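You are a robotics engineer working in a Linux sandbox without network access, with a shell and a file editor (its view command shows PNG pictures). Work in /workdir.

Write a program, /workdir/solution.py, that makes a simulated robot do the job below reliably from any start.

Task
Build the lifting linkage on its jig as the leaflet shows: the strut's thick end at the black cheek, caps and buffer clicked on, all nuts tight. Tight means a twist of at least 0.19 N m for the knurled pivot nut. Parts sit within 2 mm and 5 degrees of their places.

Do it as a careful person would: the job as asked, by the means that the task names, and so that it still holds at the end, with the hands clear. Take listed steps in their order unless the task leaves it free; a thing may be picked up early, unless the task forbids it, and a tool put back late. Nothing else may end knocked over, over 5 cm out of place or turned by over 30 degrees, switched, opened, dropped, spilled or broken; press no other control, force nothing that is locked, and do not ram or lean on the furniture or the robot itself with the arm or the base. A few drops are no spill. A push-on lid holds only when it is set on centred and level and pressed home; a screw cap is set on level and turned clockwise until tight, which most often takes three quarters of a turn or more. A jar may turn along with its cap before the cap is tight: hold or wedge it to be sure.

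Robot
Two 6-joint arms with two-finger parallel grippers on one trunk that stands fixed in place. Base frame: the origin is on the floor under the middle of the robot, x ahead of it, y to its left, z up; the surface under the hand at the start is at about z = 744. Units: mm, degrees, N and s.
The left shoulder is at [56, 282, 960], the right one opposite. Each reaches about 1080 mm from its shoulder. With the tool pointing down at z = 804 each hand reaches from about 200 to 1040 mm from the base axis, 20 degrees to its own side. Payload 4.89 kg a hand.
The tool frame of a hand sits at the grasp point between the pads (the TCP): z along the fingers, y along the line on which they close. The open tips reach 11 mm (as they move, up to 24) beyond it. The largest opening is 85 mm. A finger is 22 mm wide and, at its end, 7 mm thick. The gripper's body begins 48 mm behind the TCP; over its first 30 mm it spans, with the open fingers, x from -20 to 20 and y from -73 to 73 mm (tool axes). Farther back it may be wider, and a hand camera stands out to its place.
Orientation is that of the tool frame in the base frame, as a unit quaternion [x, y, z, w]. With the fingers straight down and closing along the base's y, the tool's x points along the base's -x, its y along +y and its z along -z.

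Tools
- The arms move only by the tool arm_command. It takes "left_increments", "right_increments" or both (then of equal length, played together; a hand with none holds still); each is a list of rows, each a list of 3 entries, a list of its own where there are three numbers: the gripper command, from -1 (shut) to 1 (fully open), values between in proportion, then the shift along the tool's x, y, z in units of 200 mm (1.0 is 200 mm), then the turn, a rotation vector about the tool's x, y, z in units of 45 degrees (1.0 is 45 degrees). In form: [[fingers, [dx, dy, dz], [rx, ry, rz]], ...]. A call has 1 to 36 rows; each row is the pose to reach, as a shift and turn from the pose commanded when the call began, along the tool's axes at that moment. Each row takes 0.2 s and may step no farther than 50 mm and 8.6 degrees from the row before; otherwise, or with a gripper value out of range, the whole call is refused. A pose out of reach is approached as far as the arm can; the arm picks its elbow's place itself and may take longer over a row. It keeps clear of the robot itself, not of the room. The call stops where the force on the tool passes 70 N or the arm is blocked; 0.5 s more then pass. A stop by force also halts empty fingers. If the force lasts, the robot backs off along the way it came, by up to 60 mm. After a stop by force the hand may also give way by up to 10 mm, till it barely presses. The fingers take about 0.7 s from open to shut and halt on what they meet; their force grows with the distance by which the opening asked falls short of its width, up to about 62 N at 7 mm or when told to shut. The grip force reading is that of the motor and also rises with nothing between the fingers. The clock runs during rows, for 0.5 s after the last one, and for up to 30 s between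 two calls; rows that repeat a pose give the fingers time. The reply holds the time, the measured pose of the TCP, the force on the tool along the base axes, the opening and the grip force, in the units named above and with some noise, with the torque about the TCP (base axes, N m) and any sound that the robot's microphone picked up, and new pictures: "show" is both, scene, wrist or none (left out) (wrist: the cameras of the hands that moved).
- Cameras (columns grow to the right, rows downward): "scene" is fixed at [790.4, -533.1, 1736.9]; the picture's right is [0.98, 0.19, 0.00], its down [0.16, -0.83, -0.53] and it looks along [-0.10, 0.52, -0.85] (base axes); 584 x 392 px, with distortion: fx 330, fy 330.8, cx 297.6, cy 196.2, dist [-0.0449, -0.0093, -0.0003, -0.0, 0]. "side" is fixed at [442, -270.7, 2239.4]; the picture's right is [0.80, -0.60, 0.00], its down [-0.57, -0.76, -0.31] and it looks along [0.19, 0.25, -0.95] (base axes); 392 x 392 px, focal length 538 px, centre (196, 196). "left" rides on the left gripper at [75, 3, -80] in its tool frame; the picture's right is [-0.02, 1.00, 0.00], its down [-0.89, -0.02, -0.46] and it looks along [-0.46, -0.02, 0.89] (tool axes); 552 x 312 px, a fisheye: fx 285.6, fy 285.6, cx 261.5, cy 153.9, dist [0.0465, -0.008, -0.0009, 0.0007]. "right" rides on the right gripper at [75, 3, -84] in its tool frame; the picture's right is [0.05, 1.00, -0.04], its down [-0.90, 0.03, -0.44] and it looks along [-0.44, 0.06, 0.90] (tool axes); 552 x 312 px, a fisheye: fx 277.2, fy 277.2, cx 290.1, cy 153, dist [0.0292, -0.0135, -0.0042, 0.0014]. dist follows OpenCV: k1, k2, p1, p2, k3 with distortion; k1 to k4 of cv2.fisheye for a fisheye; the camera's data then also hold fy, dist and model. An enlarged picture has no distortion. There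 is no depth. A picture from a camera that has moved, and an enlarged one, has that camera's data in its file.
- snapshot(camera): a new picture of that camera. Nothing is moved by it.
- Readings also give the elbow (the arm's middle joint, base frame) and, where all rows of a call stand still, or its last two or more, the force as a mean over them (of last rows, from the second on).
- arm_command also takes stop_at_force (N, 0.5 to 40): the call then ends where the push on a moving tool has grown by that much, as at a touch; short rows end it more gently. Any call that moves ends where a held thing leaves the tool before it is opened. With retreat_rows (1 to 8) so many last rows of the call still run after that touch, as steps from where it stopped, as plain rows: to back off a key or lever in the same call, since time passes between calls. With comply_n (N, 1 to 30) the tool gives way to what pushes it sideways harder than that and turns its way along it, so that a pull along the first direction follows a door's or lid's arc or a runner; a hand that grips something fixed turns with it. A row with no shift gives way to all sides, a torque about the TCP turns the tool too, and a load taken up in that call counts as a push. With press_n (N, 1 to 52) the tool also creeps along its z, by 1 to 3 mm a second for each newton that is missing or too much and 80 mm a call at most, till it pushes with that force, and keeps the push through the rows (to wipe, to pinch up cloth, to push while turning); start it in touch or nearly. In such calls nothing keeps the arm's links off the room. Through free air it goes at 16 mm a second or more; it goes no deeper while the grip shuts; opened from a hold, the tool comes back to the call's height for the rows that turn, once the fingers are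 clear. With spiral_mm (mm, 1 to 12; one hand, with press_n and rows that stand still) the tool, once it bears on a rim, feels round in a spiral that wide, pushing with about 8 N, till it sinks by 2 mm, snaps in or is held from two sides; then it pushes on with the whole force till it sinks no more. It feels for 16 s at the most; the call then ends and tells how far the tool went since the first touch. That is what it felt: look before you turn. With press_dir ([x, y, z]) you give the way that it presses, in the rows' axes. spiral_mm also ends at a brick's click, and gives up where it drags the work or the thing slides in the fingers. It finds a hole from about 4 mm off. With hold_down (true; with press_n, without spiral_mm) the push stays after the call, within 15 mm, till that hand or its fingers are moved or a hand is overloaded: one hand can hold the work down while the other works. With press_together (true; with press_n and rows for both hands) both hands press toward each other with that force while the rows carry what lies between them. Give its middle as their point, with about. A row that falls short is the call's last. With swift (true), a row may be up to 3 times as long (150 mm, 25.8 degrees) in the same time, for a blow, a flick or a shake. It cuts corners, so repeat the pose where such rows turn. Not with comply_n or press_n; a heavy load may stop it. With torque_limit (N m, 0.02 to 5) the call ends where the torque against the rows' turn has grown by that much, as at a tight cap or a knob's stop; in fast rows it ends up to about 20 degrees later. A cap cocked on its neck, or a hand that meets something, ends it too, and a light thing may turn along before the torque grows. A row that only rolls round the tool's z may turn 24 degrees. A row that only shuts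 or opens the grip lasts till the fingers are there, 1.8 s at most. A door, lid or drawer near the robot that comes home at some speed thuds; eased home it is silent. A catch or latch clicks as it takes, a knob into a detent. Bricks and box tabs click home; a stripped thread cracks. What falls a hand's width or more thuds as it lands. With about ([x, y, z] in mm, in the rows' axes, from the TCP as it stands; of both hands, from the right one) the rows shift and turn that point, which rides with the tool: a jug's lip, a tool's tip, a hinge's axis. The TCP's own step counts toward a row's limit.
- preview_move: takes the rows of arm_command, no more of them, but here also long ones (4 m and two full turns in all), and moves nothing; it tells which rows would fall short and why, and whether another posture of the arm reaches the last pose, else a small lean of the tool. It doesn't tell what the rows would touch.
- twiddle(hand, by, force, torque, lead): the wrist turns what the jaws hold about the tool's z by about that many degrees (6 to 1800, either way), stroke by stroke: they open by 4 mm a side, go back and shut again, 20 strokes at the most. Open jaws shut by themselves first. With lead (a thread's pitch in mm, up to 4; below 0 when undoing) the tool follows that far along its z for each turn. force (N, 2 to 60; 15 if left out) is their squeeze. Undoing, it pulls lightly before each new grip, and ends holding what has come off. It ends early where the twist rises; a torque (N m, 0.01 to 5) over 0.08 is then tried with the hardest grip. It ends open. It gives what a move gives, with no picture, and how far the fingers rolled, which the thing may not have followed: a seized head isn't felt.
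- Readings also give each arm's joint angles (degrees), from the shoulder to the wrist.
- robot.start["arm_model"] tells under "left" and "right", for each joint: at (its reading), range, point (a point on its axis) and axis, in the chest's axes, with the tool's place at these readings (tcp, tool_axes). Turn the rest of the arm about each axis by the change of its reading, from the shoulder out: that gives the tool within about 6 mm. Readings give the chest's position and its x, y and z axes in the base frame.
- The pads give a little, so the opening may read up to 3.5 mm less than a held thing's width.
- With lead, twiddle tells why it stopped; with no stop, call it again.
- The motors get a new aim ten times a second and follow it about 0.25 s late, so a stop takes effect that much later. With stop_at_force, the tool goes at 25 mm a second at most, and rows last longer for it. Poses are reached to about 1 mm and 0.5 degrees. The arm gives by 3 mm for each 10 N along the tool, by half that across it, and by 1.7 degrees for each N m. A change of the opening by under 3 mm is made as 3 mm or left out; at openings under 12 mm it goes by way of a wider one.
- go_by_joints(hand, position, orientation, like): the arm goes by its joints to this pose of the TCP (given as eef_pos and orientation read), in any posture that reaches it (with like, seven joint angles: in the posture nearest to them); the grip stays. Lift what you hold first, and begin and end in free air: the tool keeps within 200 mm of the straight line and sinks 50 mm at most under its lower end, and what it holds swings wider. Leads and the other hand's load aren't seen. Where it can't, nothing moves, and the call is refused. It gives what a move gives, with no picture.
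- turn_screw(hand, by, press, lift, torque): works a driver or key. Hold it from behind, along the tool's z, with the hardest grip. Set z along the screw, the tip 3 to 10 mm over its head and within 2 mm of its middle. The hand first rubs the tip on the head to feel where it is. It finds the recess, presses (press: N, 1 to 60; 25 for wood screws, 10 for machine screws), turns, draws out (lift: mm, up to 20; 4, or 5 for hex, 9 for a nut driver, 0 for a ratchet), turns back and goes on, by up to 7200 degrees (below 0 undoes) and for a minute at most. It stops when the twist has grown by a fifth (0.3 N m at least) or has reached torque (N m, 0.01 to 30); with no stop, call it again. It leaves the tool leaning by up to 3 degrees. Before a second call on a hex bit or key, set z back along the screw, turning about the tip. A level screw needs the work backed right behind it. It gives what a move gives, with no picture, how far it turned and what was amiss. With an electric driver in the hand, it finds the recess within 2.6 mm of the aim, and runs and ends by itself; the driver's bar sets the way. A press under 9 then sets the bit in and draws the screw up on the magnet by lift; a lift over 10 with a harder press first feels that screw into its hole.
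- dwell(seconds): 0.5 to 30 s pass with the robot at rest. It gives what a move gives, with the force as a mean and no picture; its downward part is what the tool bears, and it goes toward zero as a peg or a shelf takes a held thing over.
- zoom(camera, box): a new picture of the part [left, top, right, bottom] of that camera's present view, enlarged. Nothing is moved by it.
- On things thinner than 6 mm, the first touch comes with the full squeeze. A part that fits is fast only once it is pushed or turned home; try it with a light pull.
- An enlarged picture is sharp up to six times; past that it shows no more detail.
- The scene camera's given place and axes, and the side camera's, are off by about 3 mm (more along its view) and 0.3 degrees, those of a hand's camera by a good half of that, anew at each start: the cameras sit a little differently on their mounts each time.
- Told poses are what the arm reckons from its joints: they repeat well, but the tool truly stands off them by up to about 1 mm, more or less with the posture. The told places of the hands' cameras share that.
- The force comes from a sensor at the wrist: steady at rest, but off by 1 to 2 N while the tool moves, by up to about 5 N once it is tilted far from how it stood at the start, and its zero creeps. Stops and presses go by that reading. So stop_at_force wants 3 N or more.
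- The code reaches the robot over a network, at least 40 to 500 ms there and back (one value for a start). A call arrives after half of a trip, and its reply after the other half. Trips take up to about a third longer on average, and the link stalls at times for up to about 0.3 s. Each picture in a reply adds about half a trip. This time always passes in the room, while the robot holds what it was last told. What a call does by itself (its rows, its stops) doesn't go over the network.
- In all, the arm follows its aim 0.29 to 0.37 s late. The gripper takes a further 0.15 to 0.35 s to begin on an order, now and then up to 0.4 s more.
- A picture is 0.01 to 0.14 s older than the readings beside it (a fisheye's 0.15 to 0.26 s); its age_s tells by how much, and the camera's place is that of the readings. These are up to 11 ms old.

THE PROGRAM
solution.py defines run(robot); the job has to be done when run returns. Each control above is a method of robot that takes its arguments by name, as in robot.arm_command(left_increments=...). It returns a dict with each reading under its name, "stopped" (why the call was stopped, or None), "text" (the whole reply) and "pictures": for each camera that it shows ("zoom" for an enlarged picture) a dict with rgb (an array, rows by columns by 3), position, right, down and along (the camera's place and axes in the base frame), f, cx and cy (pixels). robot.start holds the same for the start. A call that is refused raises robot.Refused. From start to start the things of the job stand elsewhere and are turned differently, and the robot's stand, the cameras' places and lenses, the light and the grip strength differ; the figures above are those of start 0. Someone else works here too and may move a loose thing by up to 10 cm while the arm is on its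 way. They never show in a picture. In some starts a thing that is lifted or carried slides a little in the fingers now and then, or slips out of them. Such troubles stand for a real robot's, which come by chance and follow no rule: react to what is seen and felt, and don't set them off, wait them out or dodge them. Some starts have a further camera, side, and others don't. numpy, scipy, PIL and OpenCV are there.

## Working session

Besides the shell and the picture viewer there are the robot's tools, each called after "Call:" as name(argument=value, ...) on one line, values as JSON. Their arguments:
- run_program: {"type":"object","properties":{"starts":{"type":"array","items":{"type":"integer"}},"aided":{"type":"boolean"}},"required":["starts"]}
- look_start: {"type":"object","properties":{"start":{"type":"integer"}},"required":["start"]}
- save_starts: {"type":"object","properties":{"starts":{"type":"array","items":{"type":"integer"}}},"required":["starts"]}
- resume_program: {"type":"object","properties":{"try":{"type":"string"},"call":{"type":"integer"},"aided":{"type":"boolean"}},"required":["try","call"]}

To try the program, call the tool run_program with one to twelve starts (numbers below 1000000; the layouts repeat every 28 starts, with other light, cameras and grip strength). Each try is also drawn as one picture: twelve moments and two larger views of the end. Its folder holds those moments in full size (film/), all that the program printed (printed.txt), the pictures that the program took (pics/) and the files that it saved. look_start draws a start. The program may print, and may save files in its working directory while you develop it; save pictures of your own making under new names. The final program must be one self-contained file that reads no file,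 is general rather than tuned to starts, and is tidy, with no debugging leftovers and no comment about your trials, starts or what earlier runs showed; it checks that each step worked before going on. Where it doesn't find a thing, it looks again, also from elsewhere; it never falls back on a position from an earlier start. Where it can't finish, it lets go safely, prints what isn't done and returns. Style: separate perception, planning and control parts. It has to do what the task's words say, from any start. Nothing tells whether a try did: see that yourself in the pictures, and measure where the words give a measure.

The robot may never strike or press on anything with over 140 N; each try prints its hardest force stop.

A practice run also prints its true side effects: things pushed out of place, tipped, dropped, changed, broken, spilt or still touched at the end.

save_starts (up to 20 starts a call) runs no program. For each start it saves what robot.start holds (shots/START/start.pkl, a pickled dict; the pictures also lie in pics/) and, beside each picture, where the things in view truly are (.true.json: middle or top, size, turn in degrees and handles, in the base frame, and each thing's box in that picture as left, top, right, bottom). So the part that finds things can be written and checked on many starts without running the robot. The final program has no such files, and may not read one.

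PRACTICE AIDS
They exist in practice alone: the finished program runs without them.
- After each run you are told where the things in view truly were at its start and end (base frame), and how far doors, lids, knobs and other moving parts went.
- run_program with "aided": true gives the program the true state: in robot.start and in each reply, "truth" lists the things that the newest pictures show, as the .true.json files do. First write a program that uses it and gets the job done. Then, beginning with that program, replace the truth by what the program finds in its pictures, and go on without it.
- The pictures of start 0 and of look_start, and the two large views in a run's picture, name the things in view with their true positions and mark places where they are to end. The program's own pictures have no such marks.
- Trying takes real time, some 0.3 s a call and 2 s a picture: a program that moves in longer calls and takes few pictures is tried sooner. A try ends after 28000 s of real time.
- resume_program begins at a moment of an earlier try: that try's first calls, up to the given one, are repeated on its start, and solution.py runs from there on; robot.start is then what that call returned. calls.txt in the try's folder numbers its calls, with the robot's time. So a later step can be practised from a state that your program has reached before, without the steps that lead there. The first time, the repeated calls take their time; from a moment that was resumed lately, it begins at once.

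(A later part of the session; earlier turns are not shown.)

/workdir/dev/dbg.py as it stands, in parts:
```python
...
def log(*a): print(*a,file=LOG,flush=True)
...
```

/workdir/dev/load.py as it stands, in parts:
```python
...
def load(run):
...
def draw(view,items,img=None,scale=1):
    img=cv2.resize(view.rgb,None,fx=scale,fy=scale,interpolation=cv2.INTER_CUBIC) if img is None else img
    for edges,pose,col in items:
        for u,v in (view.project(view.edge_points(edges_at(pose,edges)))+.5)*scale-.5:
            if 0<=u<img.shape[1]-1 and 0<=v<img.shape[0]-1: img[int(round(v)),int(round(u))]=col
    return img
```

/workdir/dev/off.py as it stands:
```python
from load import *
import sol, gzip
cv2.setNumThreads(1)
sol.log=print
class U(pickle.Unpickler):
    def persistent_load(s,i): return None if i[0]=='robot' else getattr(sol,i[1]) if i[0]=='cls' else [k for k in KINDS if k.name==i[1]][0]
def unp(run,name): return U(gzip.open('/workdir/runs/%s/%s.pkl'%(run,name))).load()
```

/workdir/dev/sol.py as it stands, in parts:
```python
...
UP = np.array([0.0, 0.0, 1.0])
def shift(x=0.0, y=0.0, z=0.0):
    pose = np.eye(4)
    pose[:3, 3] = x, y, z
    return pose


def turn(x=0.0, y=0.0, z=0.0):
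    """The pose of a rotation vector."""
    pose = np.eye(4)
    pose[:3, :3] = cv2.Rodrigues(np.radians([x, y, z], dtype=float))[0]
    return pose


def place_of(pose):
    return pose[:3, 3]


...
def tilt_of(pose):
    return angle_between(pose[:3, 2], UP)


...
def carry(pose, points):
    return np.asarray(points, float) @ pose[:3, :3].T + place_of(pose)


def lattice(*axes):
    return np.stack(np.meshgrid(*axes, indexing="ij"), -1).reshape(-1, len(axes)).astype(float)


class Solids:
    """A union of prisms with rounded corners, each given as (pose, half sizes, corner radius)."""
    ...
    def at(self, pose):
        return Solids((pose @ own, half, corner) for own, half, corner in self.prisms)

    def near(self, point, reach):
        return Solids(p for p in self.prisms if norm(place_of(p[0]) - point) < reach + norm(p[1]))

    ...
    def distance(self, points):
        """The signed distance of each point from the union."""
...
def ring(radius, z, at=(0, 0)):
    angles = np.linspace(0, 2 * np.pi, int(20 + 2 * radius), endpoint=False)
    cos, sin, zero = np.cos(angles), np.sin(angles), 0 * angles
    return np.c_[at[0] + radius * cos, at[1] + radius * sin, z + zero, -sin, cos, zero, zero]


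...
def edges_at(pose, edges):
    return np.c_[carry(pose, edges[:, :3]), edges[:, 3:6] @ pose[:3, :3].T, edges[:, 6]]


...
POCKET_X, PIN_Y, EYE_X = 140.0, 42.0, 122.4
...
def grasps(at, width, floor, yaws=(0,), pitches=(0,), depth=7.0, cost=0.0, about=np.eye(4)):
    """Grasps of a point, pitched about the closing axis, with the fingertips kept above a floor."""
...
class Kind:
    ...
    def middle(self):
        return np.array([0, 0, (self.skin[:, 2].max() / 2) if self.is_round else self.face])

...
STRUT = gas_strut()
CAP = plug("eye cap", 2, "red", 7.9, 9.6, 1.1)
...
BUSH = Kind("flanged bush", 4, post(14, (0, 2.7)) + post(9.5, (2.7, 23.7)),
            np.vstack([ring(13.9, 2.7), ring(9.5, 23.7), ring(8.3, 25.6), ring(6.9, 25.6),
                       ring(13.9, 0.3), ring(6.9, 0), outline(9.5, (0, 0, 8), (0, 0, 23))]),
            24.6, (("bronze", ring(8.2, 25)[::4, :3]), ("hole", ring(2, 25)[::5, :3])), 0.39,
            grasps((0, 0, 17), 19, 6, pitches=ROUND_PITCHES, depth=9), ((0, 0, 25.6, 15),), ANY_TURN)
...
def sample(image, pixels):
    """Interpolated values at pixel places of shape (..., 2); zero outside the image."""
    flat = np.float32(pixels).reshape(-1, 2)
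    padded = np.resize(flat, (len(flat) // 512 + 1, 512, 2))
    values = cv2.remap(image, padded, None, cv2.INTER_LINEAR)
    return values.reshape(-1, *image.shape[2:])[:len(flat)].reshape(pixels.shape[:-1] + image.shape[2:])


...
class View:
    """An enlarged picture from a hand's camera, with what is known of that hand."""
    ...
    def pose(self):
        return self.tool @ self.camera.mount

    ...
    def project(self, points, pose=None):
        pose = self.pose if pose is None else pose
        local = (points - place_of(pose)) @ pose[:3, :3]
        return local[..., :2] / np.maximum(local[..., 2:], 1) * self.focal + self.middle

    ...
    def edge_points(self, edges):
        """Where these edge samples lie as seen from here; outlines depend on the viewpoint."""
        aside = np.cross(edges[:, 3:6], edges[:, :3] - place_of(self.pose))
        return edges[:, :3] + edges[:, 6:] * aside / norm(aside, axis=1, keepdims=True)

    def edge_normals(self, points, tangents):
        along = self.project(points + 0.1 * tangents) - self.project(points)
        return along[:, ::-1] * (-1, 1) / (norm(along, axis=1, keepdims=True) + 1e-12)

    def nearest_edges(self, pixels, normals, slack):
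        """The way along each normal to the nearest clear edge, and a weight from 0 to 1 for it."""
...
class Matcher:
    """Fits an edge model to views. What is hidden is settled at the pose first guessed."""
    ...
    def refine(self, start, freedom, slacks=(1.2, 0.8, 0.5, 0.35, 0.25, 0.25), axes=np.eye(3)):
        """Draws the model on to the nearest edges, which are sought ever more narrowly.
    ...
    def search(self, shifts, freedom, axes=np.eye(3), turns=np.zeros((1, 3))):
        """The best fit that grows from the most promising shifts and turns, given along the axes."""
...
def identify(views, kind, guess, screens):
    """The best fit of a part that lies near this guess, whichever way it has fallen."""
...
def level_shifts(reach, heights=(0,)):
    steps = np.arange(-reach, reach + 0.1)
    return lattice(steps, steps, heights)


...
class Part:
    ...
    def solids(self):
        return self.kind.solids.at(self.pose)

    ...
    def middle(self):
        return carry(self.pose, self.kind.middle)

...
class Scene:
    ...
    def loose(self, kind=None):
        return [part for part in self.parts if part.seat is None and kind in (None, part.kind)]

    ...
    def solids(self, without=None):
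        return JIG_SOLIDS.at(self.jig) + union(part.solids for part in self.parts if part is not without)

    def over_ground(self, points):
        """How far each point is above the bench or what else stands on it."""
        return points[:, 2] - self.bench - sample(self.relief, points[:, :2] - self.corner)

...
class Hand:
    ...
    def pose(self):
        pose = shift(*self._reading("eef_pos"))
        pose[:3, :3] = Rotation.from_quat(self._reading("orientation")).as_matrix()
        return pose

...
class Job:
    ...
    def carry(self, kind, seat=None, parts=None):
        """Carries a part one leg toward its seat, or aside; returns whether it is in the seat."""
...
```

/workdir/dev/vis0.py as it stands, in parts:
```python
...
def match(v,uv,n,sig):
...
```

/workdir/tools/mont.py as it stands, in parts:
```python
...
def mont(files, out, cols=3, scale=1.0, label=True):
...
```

View /workdir/view/b.png

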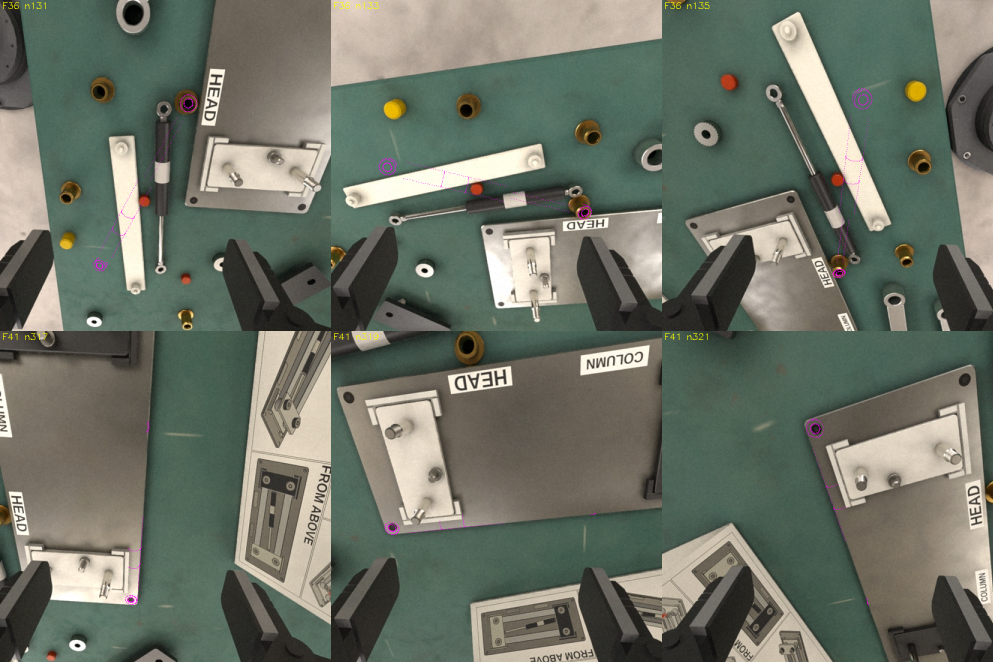

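```bash
cd /workdir && ls runs/019_start5/pics | head -5; ls runs/019_start5/pics | wc -l; grep -E "identify" runs/019_start5/log.txt | sed -n '2p;26,40p' | tr '\n' ';'; echo; grep -E "identify" runs/019_start6/log.txt | sed -n '9p'; grep -E "identify" runs/019_start17/log.txt | sed -n '3,4p;18,22p'; cat runs/019_start5/pics/010_zoom.json; cat tools/mont.py
```

```text
000_left.json
000_left.png
000_right.json
000_right.png
000_scene.json
932
   F72 identify [196, 198, 200];
   F184 identify [443, 445, 447]
   F76 identify [218, 220, 222]
   F87 identify [244, 246, 248]
   F205 identify [673, 675, 677]
   F273 identify [859, 861, 863]
   F293 identify [899, 901, 903]
{"position": [539.2, 110.8, 1190.4], "right": [-0.0471, 0.9989, -0.0001], "down": [0.982, 0.0463, 0.1827], "along": [0.1825, 0.0086, -0.9832], "f": 361.7, "cx": 276.4, "cy": 281.5, "age_s": 0.239}import sys, cv2, numpy as np
def mont(files, out, cols=3, scale=1.0, label=True):
    ims=[cv2.imread(f) if isinstance(f,str) else f for f in files]
    ims=[cv2.resize(i,None,fx=scale,fy=scale,interpolation=cv2.INTER_CUBIC if scale>1 else cv2.INTER_AREA) for i in ims]
    h=max(i.shape[0] for i in ims); w=max(i.shape[1] for i in ims)
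    rows=(len(ims)+cols-1)//cols
    M=np.zeros((rows*h,cols*w,3),np.uint8)
    for k,i in enumerate(ims):
        r,c=divmod(k,cols)
        M[r*h:r*h+i.shape[0],c*w:c*w+i.shape[1]]=i
        if label and isinstance(files[k],str):
            cv2.putText(M,'/'.join(files[k].split('/')[-3:]).replace('/pics',''),(c*w+3,r*h+14),0,0.45,(0,255,255),1)
    cv2.imwrite(out,M)
if __name__=='__main__':
    mont(sys.argv[4:],sys.argv[1],int(sys.argv[2]),float(sys.argv[3]))
```

```bash
cd /workdir/dev && cat >> off.py <<'E'
import re,os
class Views:
    """views by call number, rebuilt from log + pics + state00"""
    def __init__(s,run):
        s.d='/workdir/runs/'+run; s.job=unp(run,'state00'); arm={}
        for l in open(s.d+'/log.txt'):
            m=re.match(r'  #(\d+) \w+ (\w) .* o ([-\d.]+) ',l)
            if m: arm[int(m[1])]=('left' if m[2]=='l' else 'right',float(m[3]))
        s.info={}; k=0; last=None
        for n in range(1,max(arm)+4):
            if n in arm: last=arm[n]
            else: k+=1; s.info[n]=(k,last)
    def __getitem__(s,n):
        k,(side,o)=s.info[n]; f=s.d+'/pics/%03d_zoom'%k
        pic=json.load(open(f+'.json')); pic['rgb']=cv2.imread(f+'.png')[...,::-1].copy()
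        v=View(pic,s.job.hands[side].camera,o); v.n=n; return v
    def of(s,F):
        for l in open(s.d+'/log.txt'):
            if l.startswith('   F%d identify'%F): return [s[n] for n in eval(l[l.index('['):])]
def show(ims,cols=3,scale=1,name='a'): mont([i[...,::-1].copy() for i in ims],'/workdir/view/%s.png'%name,cols,scale)
E
cat > t8.py <<'E'
from off import *
ims=[]
for r,F in (('019_start5',72),('019_start5',306),('019_start6',184),('019_start17',293),('019_start19',80)):
    vs=Views(r).of(F); ims+=[cv2.resize(v.rgb,(260,260)) for v in vs]+[np.zeros((260,260,3),np.uint8)]*(3-len(vs))
show(ims,6,0.85)
E
python3 t8.py
```

```text
Traceback (most recent call last):
  File "/workdir/dev/t8.py", line 4, in <module>
    vs=Views(r).of(F); ims+=[cv2.resize(v.rgb,(260,260)) for v in vs]+[np.zeros((260,260,3),np.uint8)]*(3-len(vs))
  File "/workdir/dev/off.py", line 26, in of
    if l.startswith('   F%d identify'%F): return [s[n] for n in eval(l[l.index('['):])]
                                                  ~^^^
  File "/workdir/dev/off.py", line 22, in __getitem__
    pic=json.load(open(f+'.json')); pic['rgb']=cv2.imread(f+'.png')[...,::-1].copy()
                  ~~~~^^^^^^^^^^^
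FileNotFoundError: [Errno 2] No such file or directory: '/workdir/runs/019_start5/pics/084_zoom.json'
```

View /workdir/view/a.png

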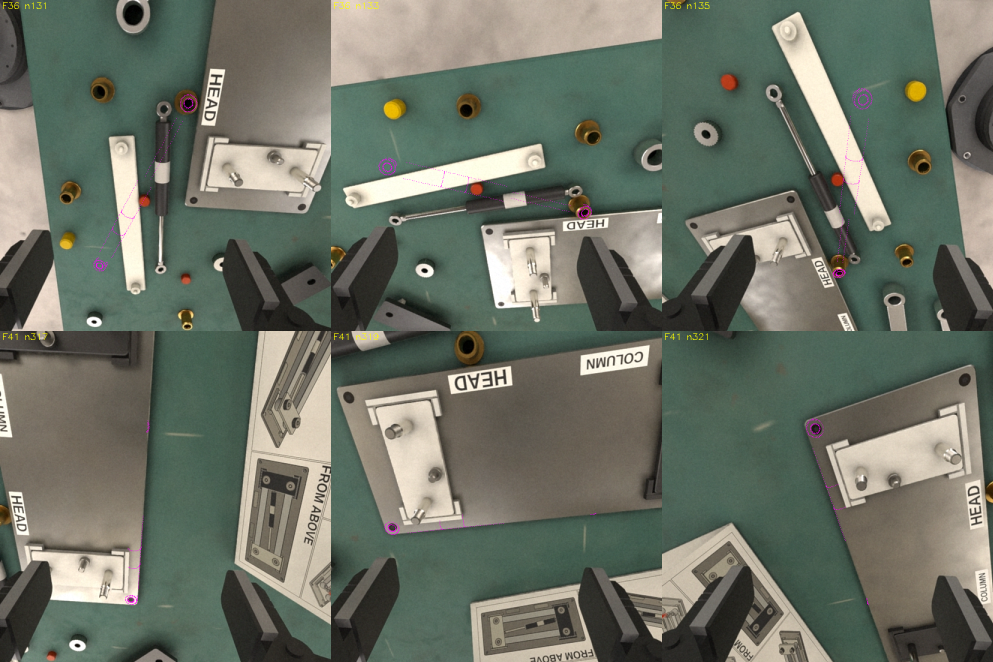

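```bash
cd /workdir && ls runs/019_start5/pics | grep json | sed -n '1,60p' | tr '\n' ' '; grep -m12 '#' runs/019_start5/log.txt | cut -c1-70
```

```text
000_left.json 000_right.json 000_scene.json 000_side.json 001_left.json 002_right.json 006_zoom.json 008_zoom.json 010_zoom.json 013_zoom.json 015_zoom.json 018_zoom.json 022_zoom.json 024_zoom.json 026_zoom.json 029_zoom.json 031_zoom.json 034_zoom.json 037_zoom.json 039_zoom.json 042_zoom.json 044_zoom.json 047_zoom.json 051_zoom.json 053_zoom.json 056_zoom.json 058_zoom.json 061_zoom.json 077_zoom.json 080_zoom.json 083_zoom.json 085_zoom.json 088_zoom.json 089_zoom.json 097_zoom.json 098_zoom.json 1000_zoom.json 1002_zoom.json 1004_zoom.json 1005_zoom.json 1012_zoom.json 1013_zoom.json 1016_zoom.json 1018_zoom.json 1021_zoom.json 1023_zoom.json 1028_zoom.json 102_zoom.json 1030_zoom.json 1032_zoom.json 1034_zoom.json 1036_zoom.json 1038_zoom.json 1040_zoom.json 1042_zoom.json 1045_zoom.json 1047_zoom.json 1049_zoom.json 104_zoom.json 1050_zoom.json   #3 arm r rows 6  t 2.2 r1 p [419.9, -559.9, 1090.1] F [0.2, -0.1, 0.
  #4 arm l rows 15  t 6.0 r2 p [591.2, 554.7, 1087.3] F [-0.8, -0.3, 0
  #6 arm l rows 8  t 8.4 r1 p [591.5, 334.7, 1088.1] F [-0.9, -0.2, 0.
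  #8 arm l rows 8  t 10.9 r1 p [591.1, 115.2, 1087.7] F [-1.3, 0.5, 0.
  #10 arm l rows 7  t 13.2 r1 p [779.0, 115.3, 1097.8] F [-0.6, -0.1, 
  #12 arm l rows 8  t 15.7 r1 p [779.4, 335.1, 1099.1] F [-0.2, -0.1, 
  #14 arm l rows 8  t 18.2 r1 p [779.4, 555.0, 1098.8] F [-0.7, -0.7, 
  #16 arm l rows 11  t 21.3 r1 p [420.2, 560.9, 1088.3] F [-0.7, -0.3,
  #17 arm r rows 7  t 23.5 r1 p [590.4, -554.5, 1083.5] F [-1.2, -0.4,
  #19 arm r rows 8  t 26.0 r1 p [590.6, -335.1, 1084.2] F [-0.9, -1.0,
  #21 arm r rows 8  t 28.5 r1 p [591.0, -114.7, 1084.8] F [-0.7, -0.7,
  #23 arm r rows 7  t 30.8 r1 p [778.1, -113.9, 1095.3] F [-0.8, 0.2, 
```

```bash
cd /workdir/dev && python3 - <<'E'
s=open('off.py').read()
s=s.replace("f=s.d+'/pics/%03d_zoom'%k","f=sorted(glob.glob(s.d+'/pics/*_zoom.json'),key=lambda f:int(f.split('/')[-1].split('_')[0]))[k-3][:-5]")
open('off.py','w').write(s)
E
python3 t8.py
```

```text
(no output)
```

View /workdir/view/a.png

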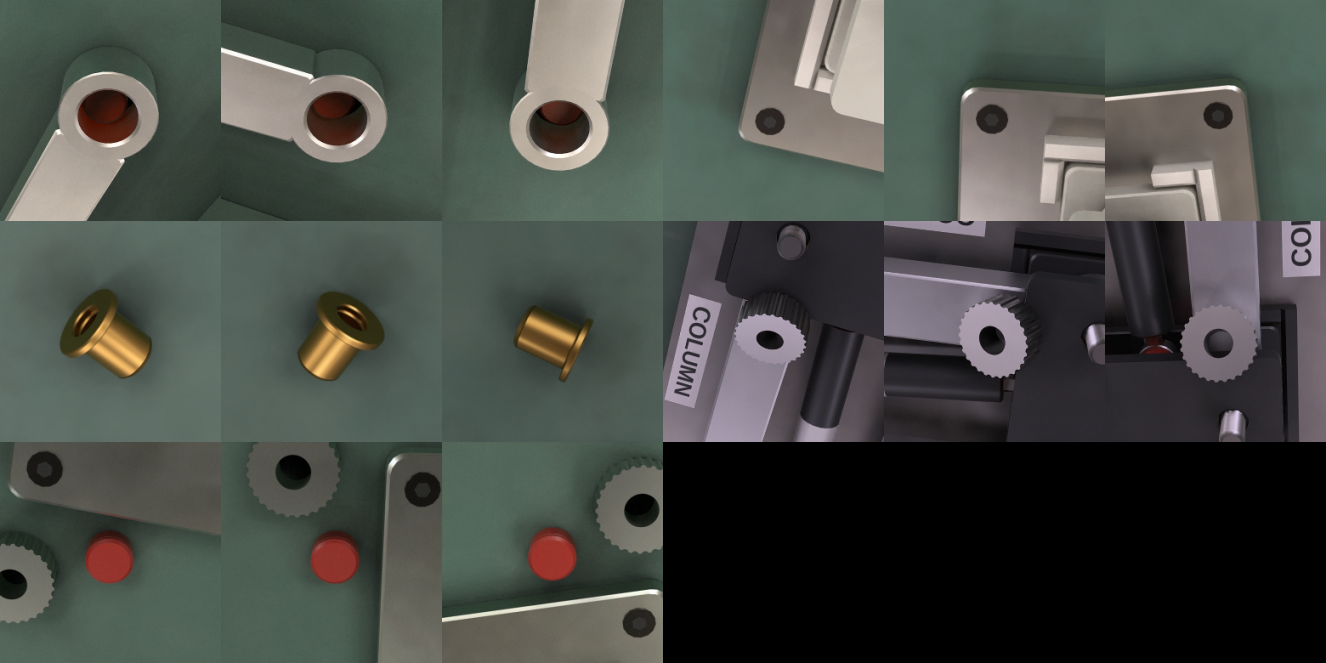

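```bash
cd /workdir/dev && cat > t8.py <<'E'
from off import *
W=Views('019_start6'); vs=W.of(184); sc=unp('019_start6',[f[:-4] for f in sorted(os.listdir(W.d)) if f.startswith('scene4')][0])[0]
g=shift(747,-385,747); t=time.time(); f=identify(vs,BUSH,g,sc.solids().near(place_of(g),70)); print(f.support,time.time()-t,Part(BUSH,f.pose).middle-sc.bench*UP,f.pose[:3,2])
ims=[draw(v,[(e,f.pose,(255,0,255))]) for v,e,_ in Matcher(vs,BUSH.edges,f.pose,BUSH.solids.at(f.pose)).shown]
rng=np.random.default_rng(0); best=f
for k in range(40):
    p=best.pose@shift(*BUSH.middle)@turn(*rng.normal(0,8,2))@shift(*-BUSH.middle+rng.normal(0,1.5,3))
    for sl in ((1.8,1.5,1.2,.9,.75),(0.7, 0.5, 0.35, 0.25, 0.25)):
        f=Matcher(vs,BUSH.edges,p,BUSH.solids.at(p)).refine(p,(4,4,4,15,15,0),sl,p[:3,:3]); p=f.pose
    if f.support>best.support: best=f; print(k,f.support,tilt_of(p),Part(BUSH,f.pose).middle-sc.bench*UP,f.pose[:3,2])
f=best; ims+=[draw(v,[(e,f.pose,(255,0,255))]) for v,e,_ in Matcher(vs,BUSH.edges,f.pose,BUSH.solids.at(f.pose)).shown]
show([i[120:-120,120:-120] for i in ims],3,1)
job=unp('019_start19','state05'); sc=job.scene; p=sc.loose(CAP)[0]; print(p.middle,sc.bench)
print((sample(sc.relief,p.middle[:2]-sc.corner+lattice(np.r_[-20:21:5],np.r_[-20:21:5]))).reshape(9,9))
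oth=sc.solids(without=p)
g=CAP.grasps[5]; print([round(float(oth.distance(carry(p.pose@s@g.tool,g.points)).min()),1) for s in CAP.symmetries[:12]], sc.over_ground(carry(p.pose@g.tool,g.points)).min())
E
python3 t8.py
```

```text
0.4462429015039768 4.077817916870117 [ 748.01 -385.18   10.42] [ 0.77 -0.63 -0.11]
0 0.5622958121764352 100.35425020244499 [ 747.76 -385.04   11.34] [ 0.77 -0.62 -0.18]
1 0.6584303460585941 101.51210601199851 [ 747.73 -385.05   11.45] [ 0.77 -0.61 -0.2 ]
3 0.6605350755782217 101.44441565137537 [ 747.74 -385.06   11.42] [ 0.77 -0.61 -0.2 ]
8 0.6622088951372156 102.1706012111266 [ 747.75 -385.06   11.48] [ 0.77 -0.6  -0.21]
9 0.6632355370038189 102.57141953523659 [ 747.76 -385.07   11.41] [ 0.77 -0.6  -0.22]
20 0.6701618883831885 102.49030880494884 [ 747.76 -385.07   11.41] [ 0.77 -0.6  -0.22]
[ 671.95 -294.87  744.46] 740.8278309048349
[[0. 0. 0. 0. 0. 0. 0. 0. 0.]
 [0. 0. 0. 0. 0. 0. 0. 0. 0.]
 [0. 0. 0. 0. 0. 0. 0. 0. 0.]
 [0. 0. 0. 0. 0. 0. 0. 0. 0.]
 [0. 0. 0. 0. 0. 0. 0. 0. 0.]
 [0. 0. 0. 0. 0. 0. 0. 0. 0.]
 [0. 0. 0. 0. 0. 0. 0. 0. 0.]
 [0. 0. 0. 0. 0. 0. 0. 0. 0.]
 [0. 0. 0. 0. 0. 0. 0. 0. 0.]]
[-3.2, -4.5, -4.6, -4.4, -1.8, -3.9, -2.8, -1.3, -3.1, -4.5, -4.6, -4.5] 0.23982925608049754
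```

View /workdir/view/a.png

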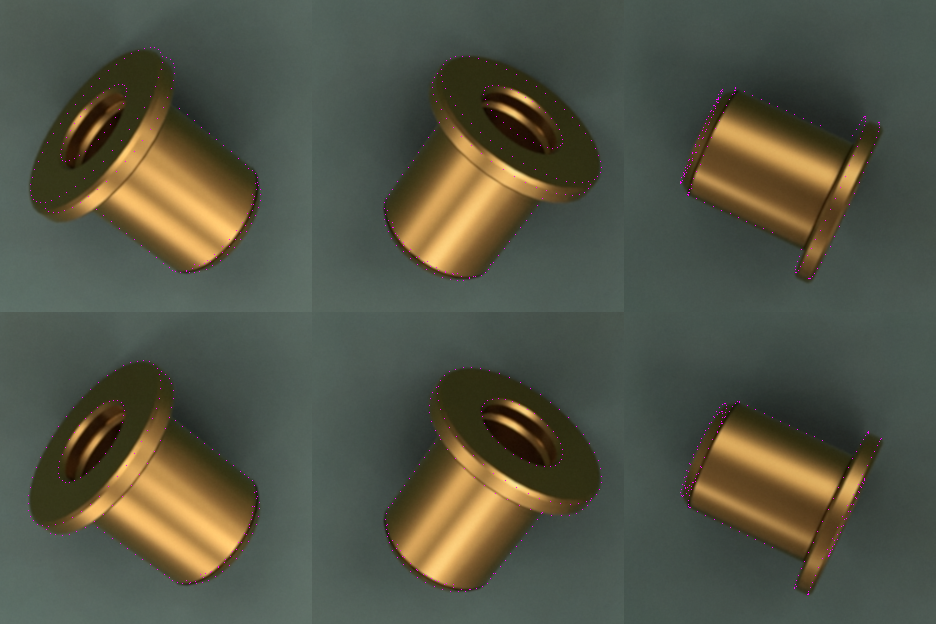

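```bash
cd /workdir/dev && awk '/F76 identify/,/F98 identify/' ../runs/019_start17/log.txt | sed -e 's/ M \[[^]]*\]//; s/  */ /g' | grep -v "o 8[45]\.[0-9] " | cut -c1-170; cat > t8.py <<'E'
from off import *
W=Views('019_start17')
show([cv2.resize(W[n].rgb,(300,300)) for n in W.info if 222<n<272 and n not in (240,242,246,248)],5,0.85)
E
python3 t8.py
```

```text
 F76 identify [218, 220, 222]
 INSPECT eye cap [657. 171. 746.] sup 0.72 n 279 tilt 179 z -0.1 True
 LEG left eye cap stop cost 46.8 w 16 [656. 170. 756.] [-28. 23. 51.] -> [767.7 142.6 758.5] [ -0. -30. -0.]
 #223 arm l rows 13 t 385.0 r5 p [661.0, 176.8, 838.8] F [-0.7, 1.7, 2.2] o 23.2 0.0 
 F77 locate sup 0.70 n 87 [-0.53 -0.15 -0.21] [-0. -0. -0.]
 F78 locate sup 0.73 n 86 [ 0.01 0.04 -0.34] [-0. -0. -0.]
 #225 arm l rows 5 t 386.8 r1 p [660.7, 176.6, 795.1] F [-0.4, 1.4, 2.2] o 23.2 0.1 
 F79 locate sup 0.71 n 169 [ 0.16 0.04 -0.46] [0. 0. 0.]
 F80 locate sup 0.73 n 81 [ 0.16 0.07 -0.32] [ 0. -0. 0.]
 #227 arm l rows 6 {'stop_at_force': 6.0} t 388.9 r1 p [660.9, 176.7, 773.0] F [-0.4, 1.9, 2.9] o 23.2 0.0 
 #228 arm l rows 2 t 390.5 r1 p [660.9, 176.7, 773.0] F [-0.7, 1.8, 2.9] o 15.5 67.9 
 F81 check_hold sup 0.64 n 79 [0.02 0.57 0. ] [-0.1 -0.07 -0. ]
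 F82 check_hold sup 0.65 n 79 [-1.68 0.61 1.68] [-0.1 1.46 -0.01]
 #230 arm l rows 5 t 392.4 r2 p [660.9, 176.5, 797.4] F [-0.6, 1.7, 1.9] o 15.5 67.4 
 F83 check_hold sup 0.64 n 79 [-0.03 0.22 0. ] [-0.05 -0.04 -0. ]
 F84 check_hold sup 0.76 n 79 [-5.68 0.48 5.82] [-0.03 4.63 -0. ]
 #232 arm l rows 20 t 397.2 r4 p [754.5, 141.4, 794.8] F [2.2, 0.6, -1.0] o 15.5 67.4 
 F85 check_hold sup 0.70 n 79 [-0.02 0.11 0. ] [-0. 0.1 -0. ]
 F86 check_hold sup 0.76 n 79 [-4.13 0.21 4.57] [-0.02 2.77 -0. ]
 #234 arm l rows 6 {'stop_at_force': 5.0} t 399.2 r1 p [754.9, 142.5, 772.9] F [2.3, 0.1, -0.5] o 15.5 67.6 
 #235 arm l rows 2 t 400.5 r1 p [754.7, 142.3, 772.7] F [2.2, -0.8, 1.6] o 22.8 0.5 
 #236 arm l rows 5 t 402.2 r1 p [754.5, 142.6, 806.8] F [2.0, 0.4, -0.7] o 22.8 0.0 
 SUSPECTS 242 [[787.0, 146.0, 746.0]]
 F87 identify [244, 246, 248]
 INSPECT eye cap [787. 146. 746.] sup 0.72 n 279 tilt 179 z -0.3 True
 LEG left eye cap stop cost 47.7 w 16 [786. 146. 755.] [-38. 23. 59.] -> [905.4 76.7 758.2] [ -0. -30. 0.]
 #249 arm l rows 13 t 433.3 r6 p [792.1, 155.5, 837.2] F [-0.4, 3.1, 3.1] o 22.8 0.0 
 F88 locate sup 0.79 n 88 [-0.5 -0.33 -0.08] [-0. -0. 0.]
 F89 locate sup 0.73 n 81 [ 0.03 0.17 -0.23] [0. 0. 0.]
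 #251 arm l rows 5 t 435.1 r1 p [791.0, 155.7, 794.3] F [0.0, 3.0, 3.4] o 22.8 0.0 
 F90 locate sup 0.77 n 175 [ 0.02 -0.08 -0.32] [-0. 0. -0.]
 F91 locate sup 0.78 n 85 [-0.02 -0.1 -0.43] [-0. 0. 0.]
 #253 arm l rows 6 {'stop_at_force': 6.0} t 437.2 r1 p [791.3, 154.5, 771.6] F [-0.5, 2.6, 3.2] o 22.8 0.1 
 #254 arm l rows 2 t 438.9 r2 p [791.2, 154.6, 771.6] F [0.1, 3.2, 3.0] o 15.3 67.8 
 F92 check_hold sup 0.69 n 84 [0.1 0.41 0. ] [ 0.02 0.02 -0. ]
 F93 check_hold sup 0.71 n 84 [-2.85 0.37 3.57] [-0.06 -1.61 0. ]
 #256 arm l rows 5 t 440.7 r2 p [791.3, 154.5, 796.5] F [-0.1, 2.4, 2.3] o 15.3 67.7 
 F94 check_hold sup 0.72 n 79 [-0.04 0.18 0. ] [-0.01 0.27 -0. ]
 F95 check_hold sup 0.73 n 79 [-1.32 0.16 1.24] [-0.04 0.99 -0. ]
 #258 arm l rows 22 t 446.0 r6 p [892.6, 76.2, 792.2] F [2.3, 0.0, -1.0] o 15.3 67.4 
 F96 check_hold sup 0.66 n 76 [-0.31 0. 0. ] [-0.06 0.46 -0. ]
 F97 check_hold sup 0.74 n 76 [-1.61 0.02 1.2 ] [-0.03 1.65 -0. ]
 #260 arm l rows 6 {'stop_at_force': 5.0} t 448.3 r2 p [891.6, 76.3, 773.1] F [2.6, -0.2, -0.1] o 15.3 67.7 stopped in row 6 (left hand): the force on the tool changed by
 #261 arm l rows 2 t 449.7 r1 p [891.6, 76.3, 773.0] F [2.8, 0.0, -0.5] o 23.2 0.0 
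 #262 arm l rows 5 t 451.4 r1 p [891.6, 76.5, 807.6] F [2.5, 0.1, -1.6] o 23.2 0.1 
 SUSPECTS 268 [[906.0, 80.0, 746.0]]
 F98 identify []
```

View /workdir/view/a.png

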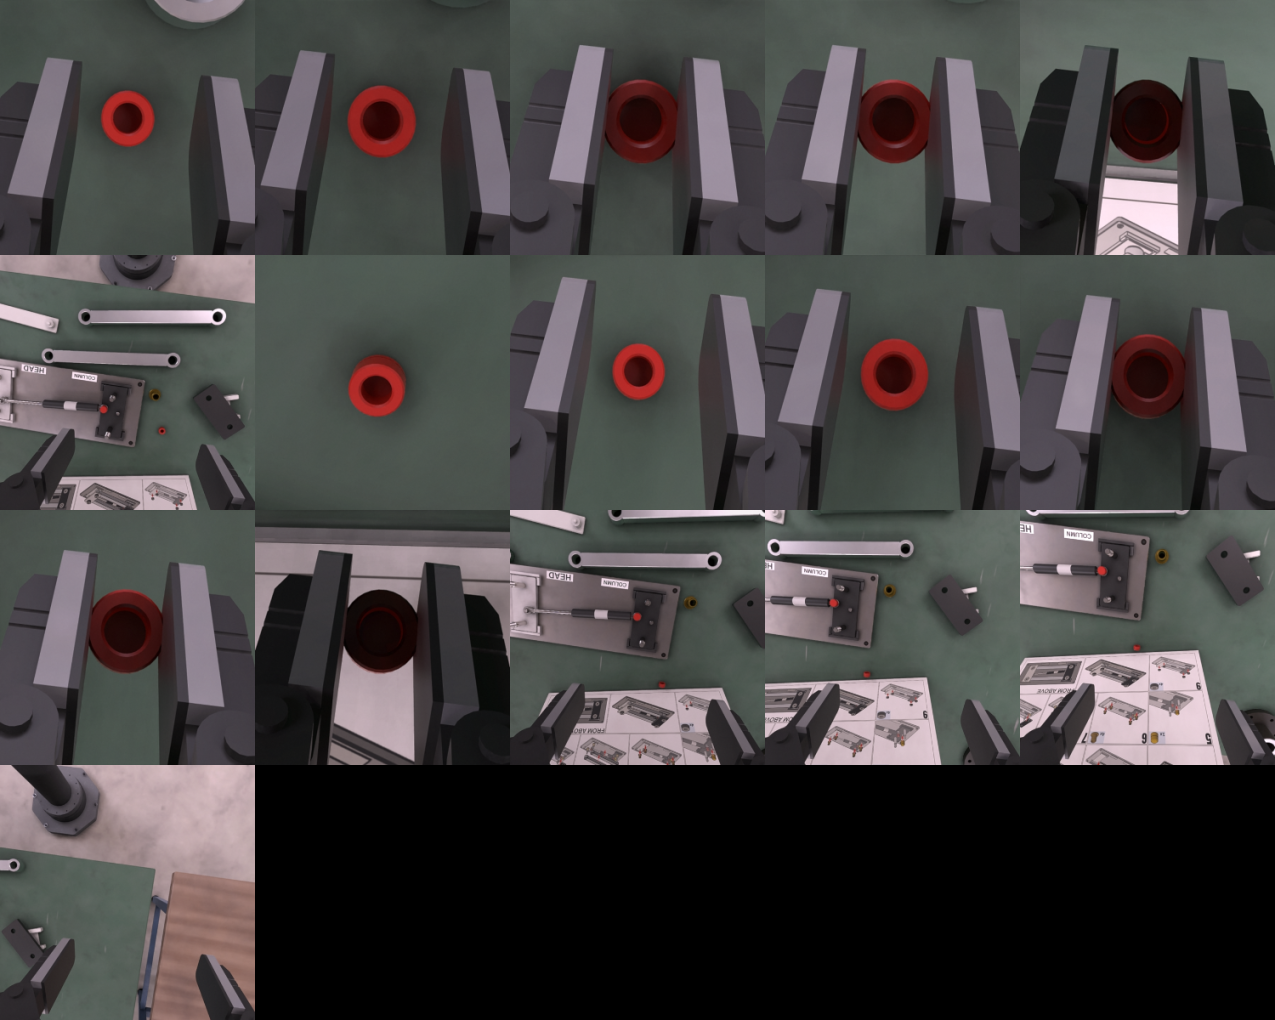

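```bash
cd /workdir/dev && cp -r src src_v019 && cat > t8.py <<'E'
from off import *
# measure the cap's underside and the rail's posts
W=Views('019_start17'); vs=W.of(76); g=shift(657,171,746); f=identify(vs,CAP,g,Solids()); print(f.support,Part(CAP,f.pose).middle)
vs2=vs+[W[224],W[226]]
for z in (0,0.5,1.0,1.5):
    row=[]
    for r in np.arange(3.6,8.5,0.2):
        e=ring(r,z); s=0
        for v in vs:
            ee=edges_at(f.pose,e); p=v.edge_points(ee); n=v.edge_normals(p,ee[:,3:6]); w,wt=v.nearest_edges(v.project(p),n,1.0); s+=wt.mean()/len(vs)
        row.append('%.1f:%02.0f'%(r,s*100))
    print(z,' '.join(row))
W=Views('019_start1'); vs=W.of(36)
show([cv2.resize(vs[0].rgb[205:285,160:240],None,fx=5,fy=5,interpolation=cv2.INTER_CUBIC),cv2.resize(vs[1].rgb[220:300,295:375],None,fx=5,fy=5,interpolation=cv2.INTER_CUBIC),cv2.resize(vs[2].rgb[10:90,170:250],None,fx=5,fy=5,interpolation=cv2.INTER_CUBIC)],3,1)
st=[p for p in W.job.scene.parts if p.kind is STRUT][0]; b=W.job.scene.bench
c=carry(st.pose,(EYE_X,0,0)); best=[]
for z in np.arange(10,40,1.):
  for r in (2.5,3,3.5,4,5,6,7,8):
    m=Matcher(vs,ring(r,0),shift(c[0],c[1],b+z),Solids()); ft=m.search(level_shifts(2),(2,2,0,0,0,0)); best.append((round(ft.support,2),z,r))
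print(sorted(best)[::-1][:14])
E
python3 t8.py
```

```text
0.7153264200454452 [655.8  170.03 750.72]
0 3.6:03 3.8:09 4.0:29 4.2:42 4.4:42 4.6:42 4.8:34 5.0:27 5.2:23 5.4:04 5.6:00 5.8:01 6.0:01 6.2:01 6.4:01 6.6:00 6.8:01 7.0:08 7.2:22 7.4:36 7.6:48 7.8:45 8.0:38 8.2:15 8.4:05
0.5 3.6:02 3.8:04 4.0:22 4.2:51 4.4:56 4.6:36 4.8:18 5.0:22 5.2:27 5.4:13 5.6:02 5.8:01 6.0:01 6.2:01 6.4:00 6.6:01 6.8:04 7.0:17 7.2:19 7.4:21 7.6:47 7.8:55 8.0:43 8.2:11 8.4:04
1.0 3.6:04 3.8:07 4.0:27 4.2:47 4.4:48 4.6:39 4.8:20 5.0:17 5.2:23 5.4:19 5.6:10 5.8:02 6.0:01 6.2:00 6.4:00 6.6:02 6.8:13 7.0:20 7.2:13 7.4:20 7.6:43 7.8:44 8.0:41 8.2:21 8.4:08
1.5 3.6:07 3.8:16 4.0:34 4.2:33 4.4:34 4.6:34 4.8:27 5.0:19 5.2:17 5.4:18 5.6:15 5.8:08 6.0:02 6.2:00 6.4:01 6.6:09 6.8:19 7.0:15 7.2:14 7.4:28 7.6:32 7.8:29 8.0:32 8.2:28 8.4:17
[(0.82, np.float64(16.0), 8), (0.79, np.float64(15.0), 8), (0.73, np.float64(17.0), 8), (0.69, np.float64(21.0), 2.5), (0.69, np.float64(20.0), 2.5), (0.69, np.float64(14.0), 8), (0.69, np.float64(14.0), 2.5), (0.65, np.float64(21.0), 3), (0.65, np.float64(15.0), 2.5), (0.65, np.float64(14.0), 3), (0.65, np.float64(13.0), 2.5), (0.64, np.float64(21.0), 6), (0.64, np.float64(16.0), 6), (0.64, np.float64(15.0), 3)]
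```

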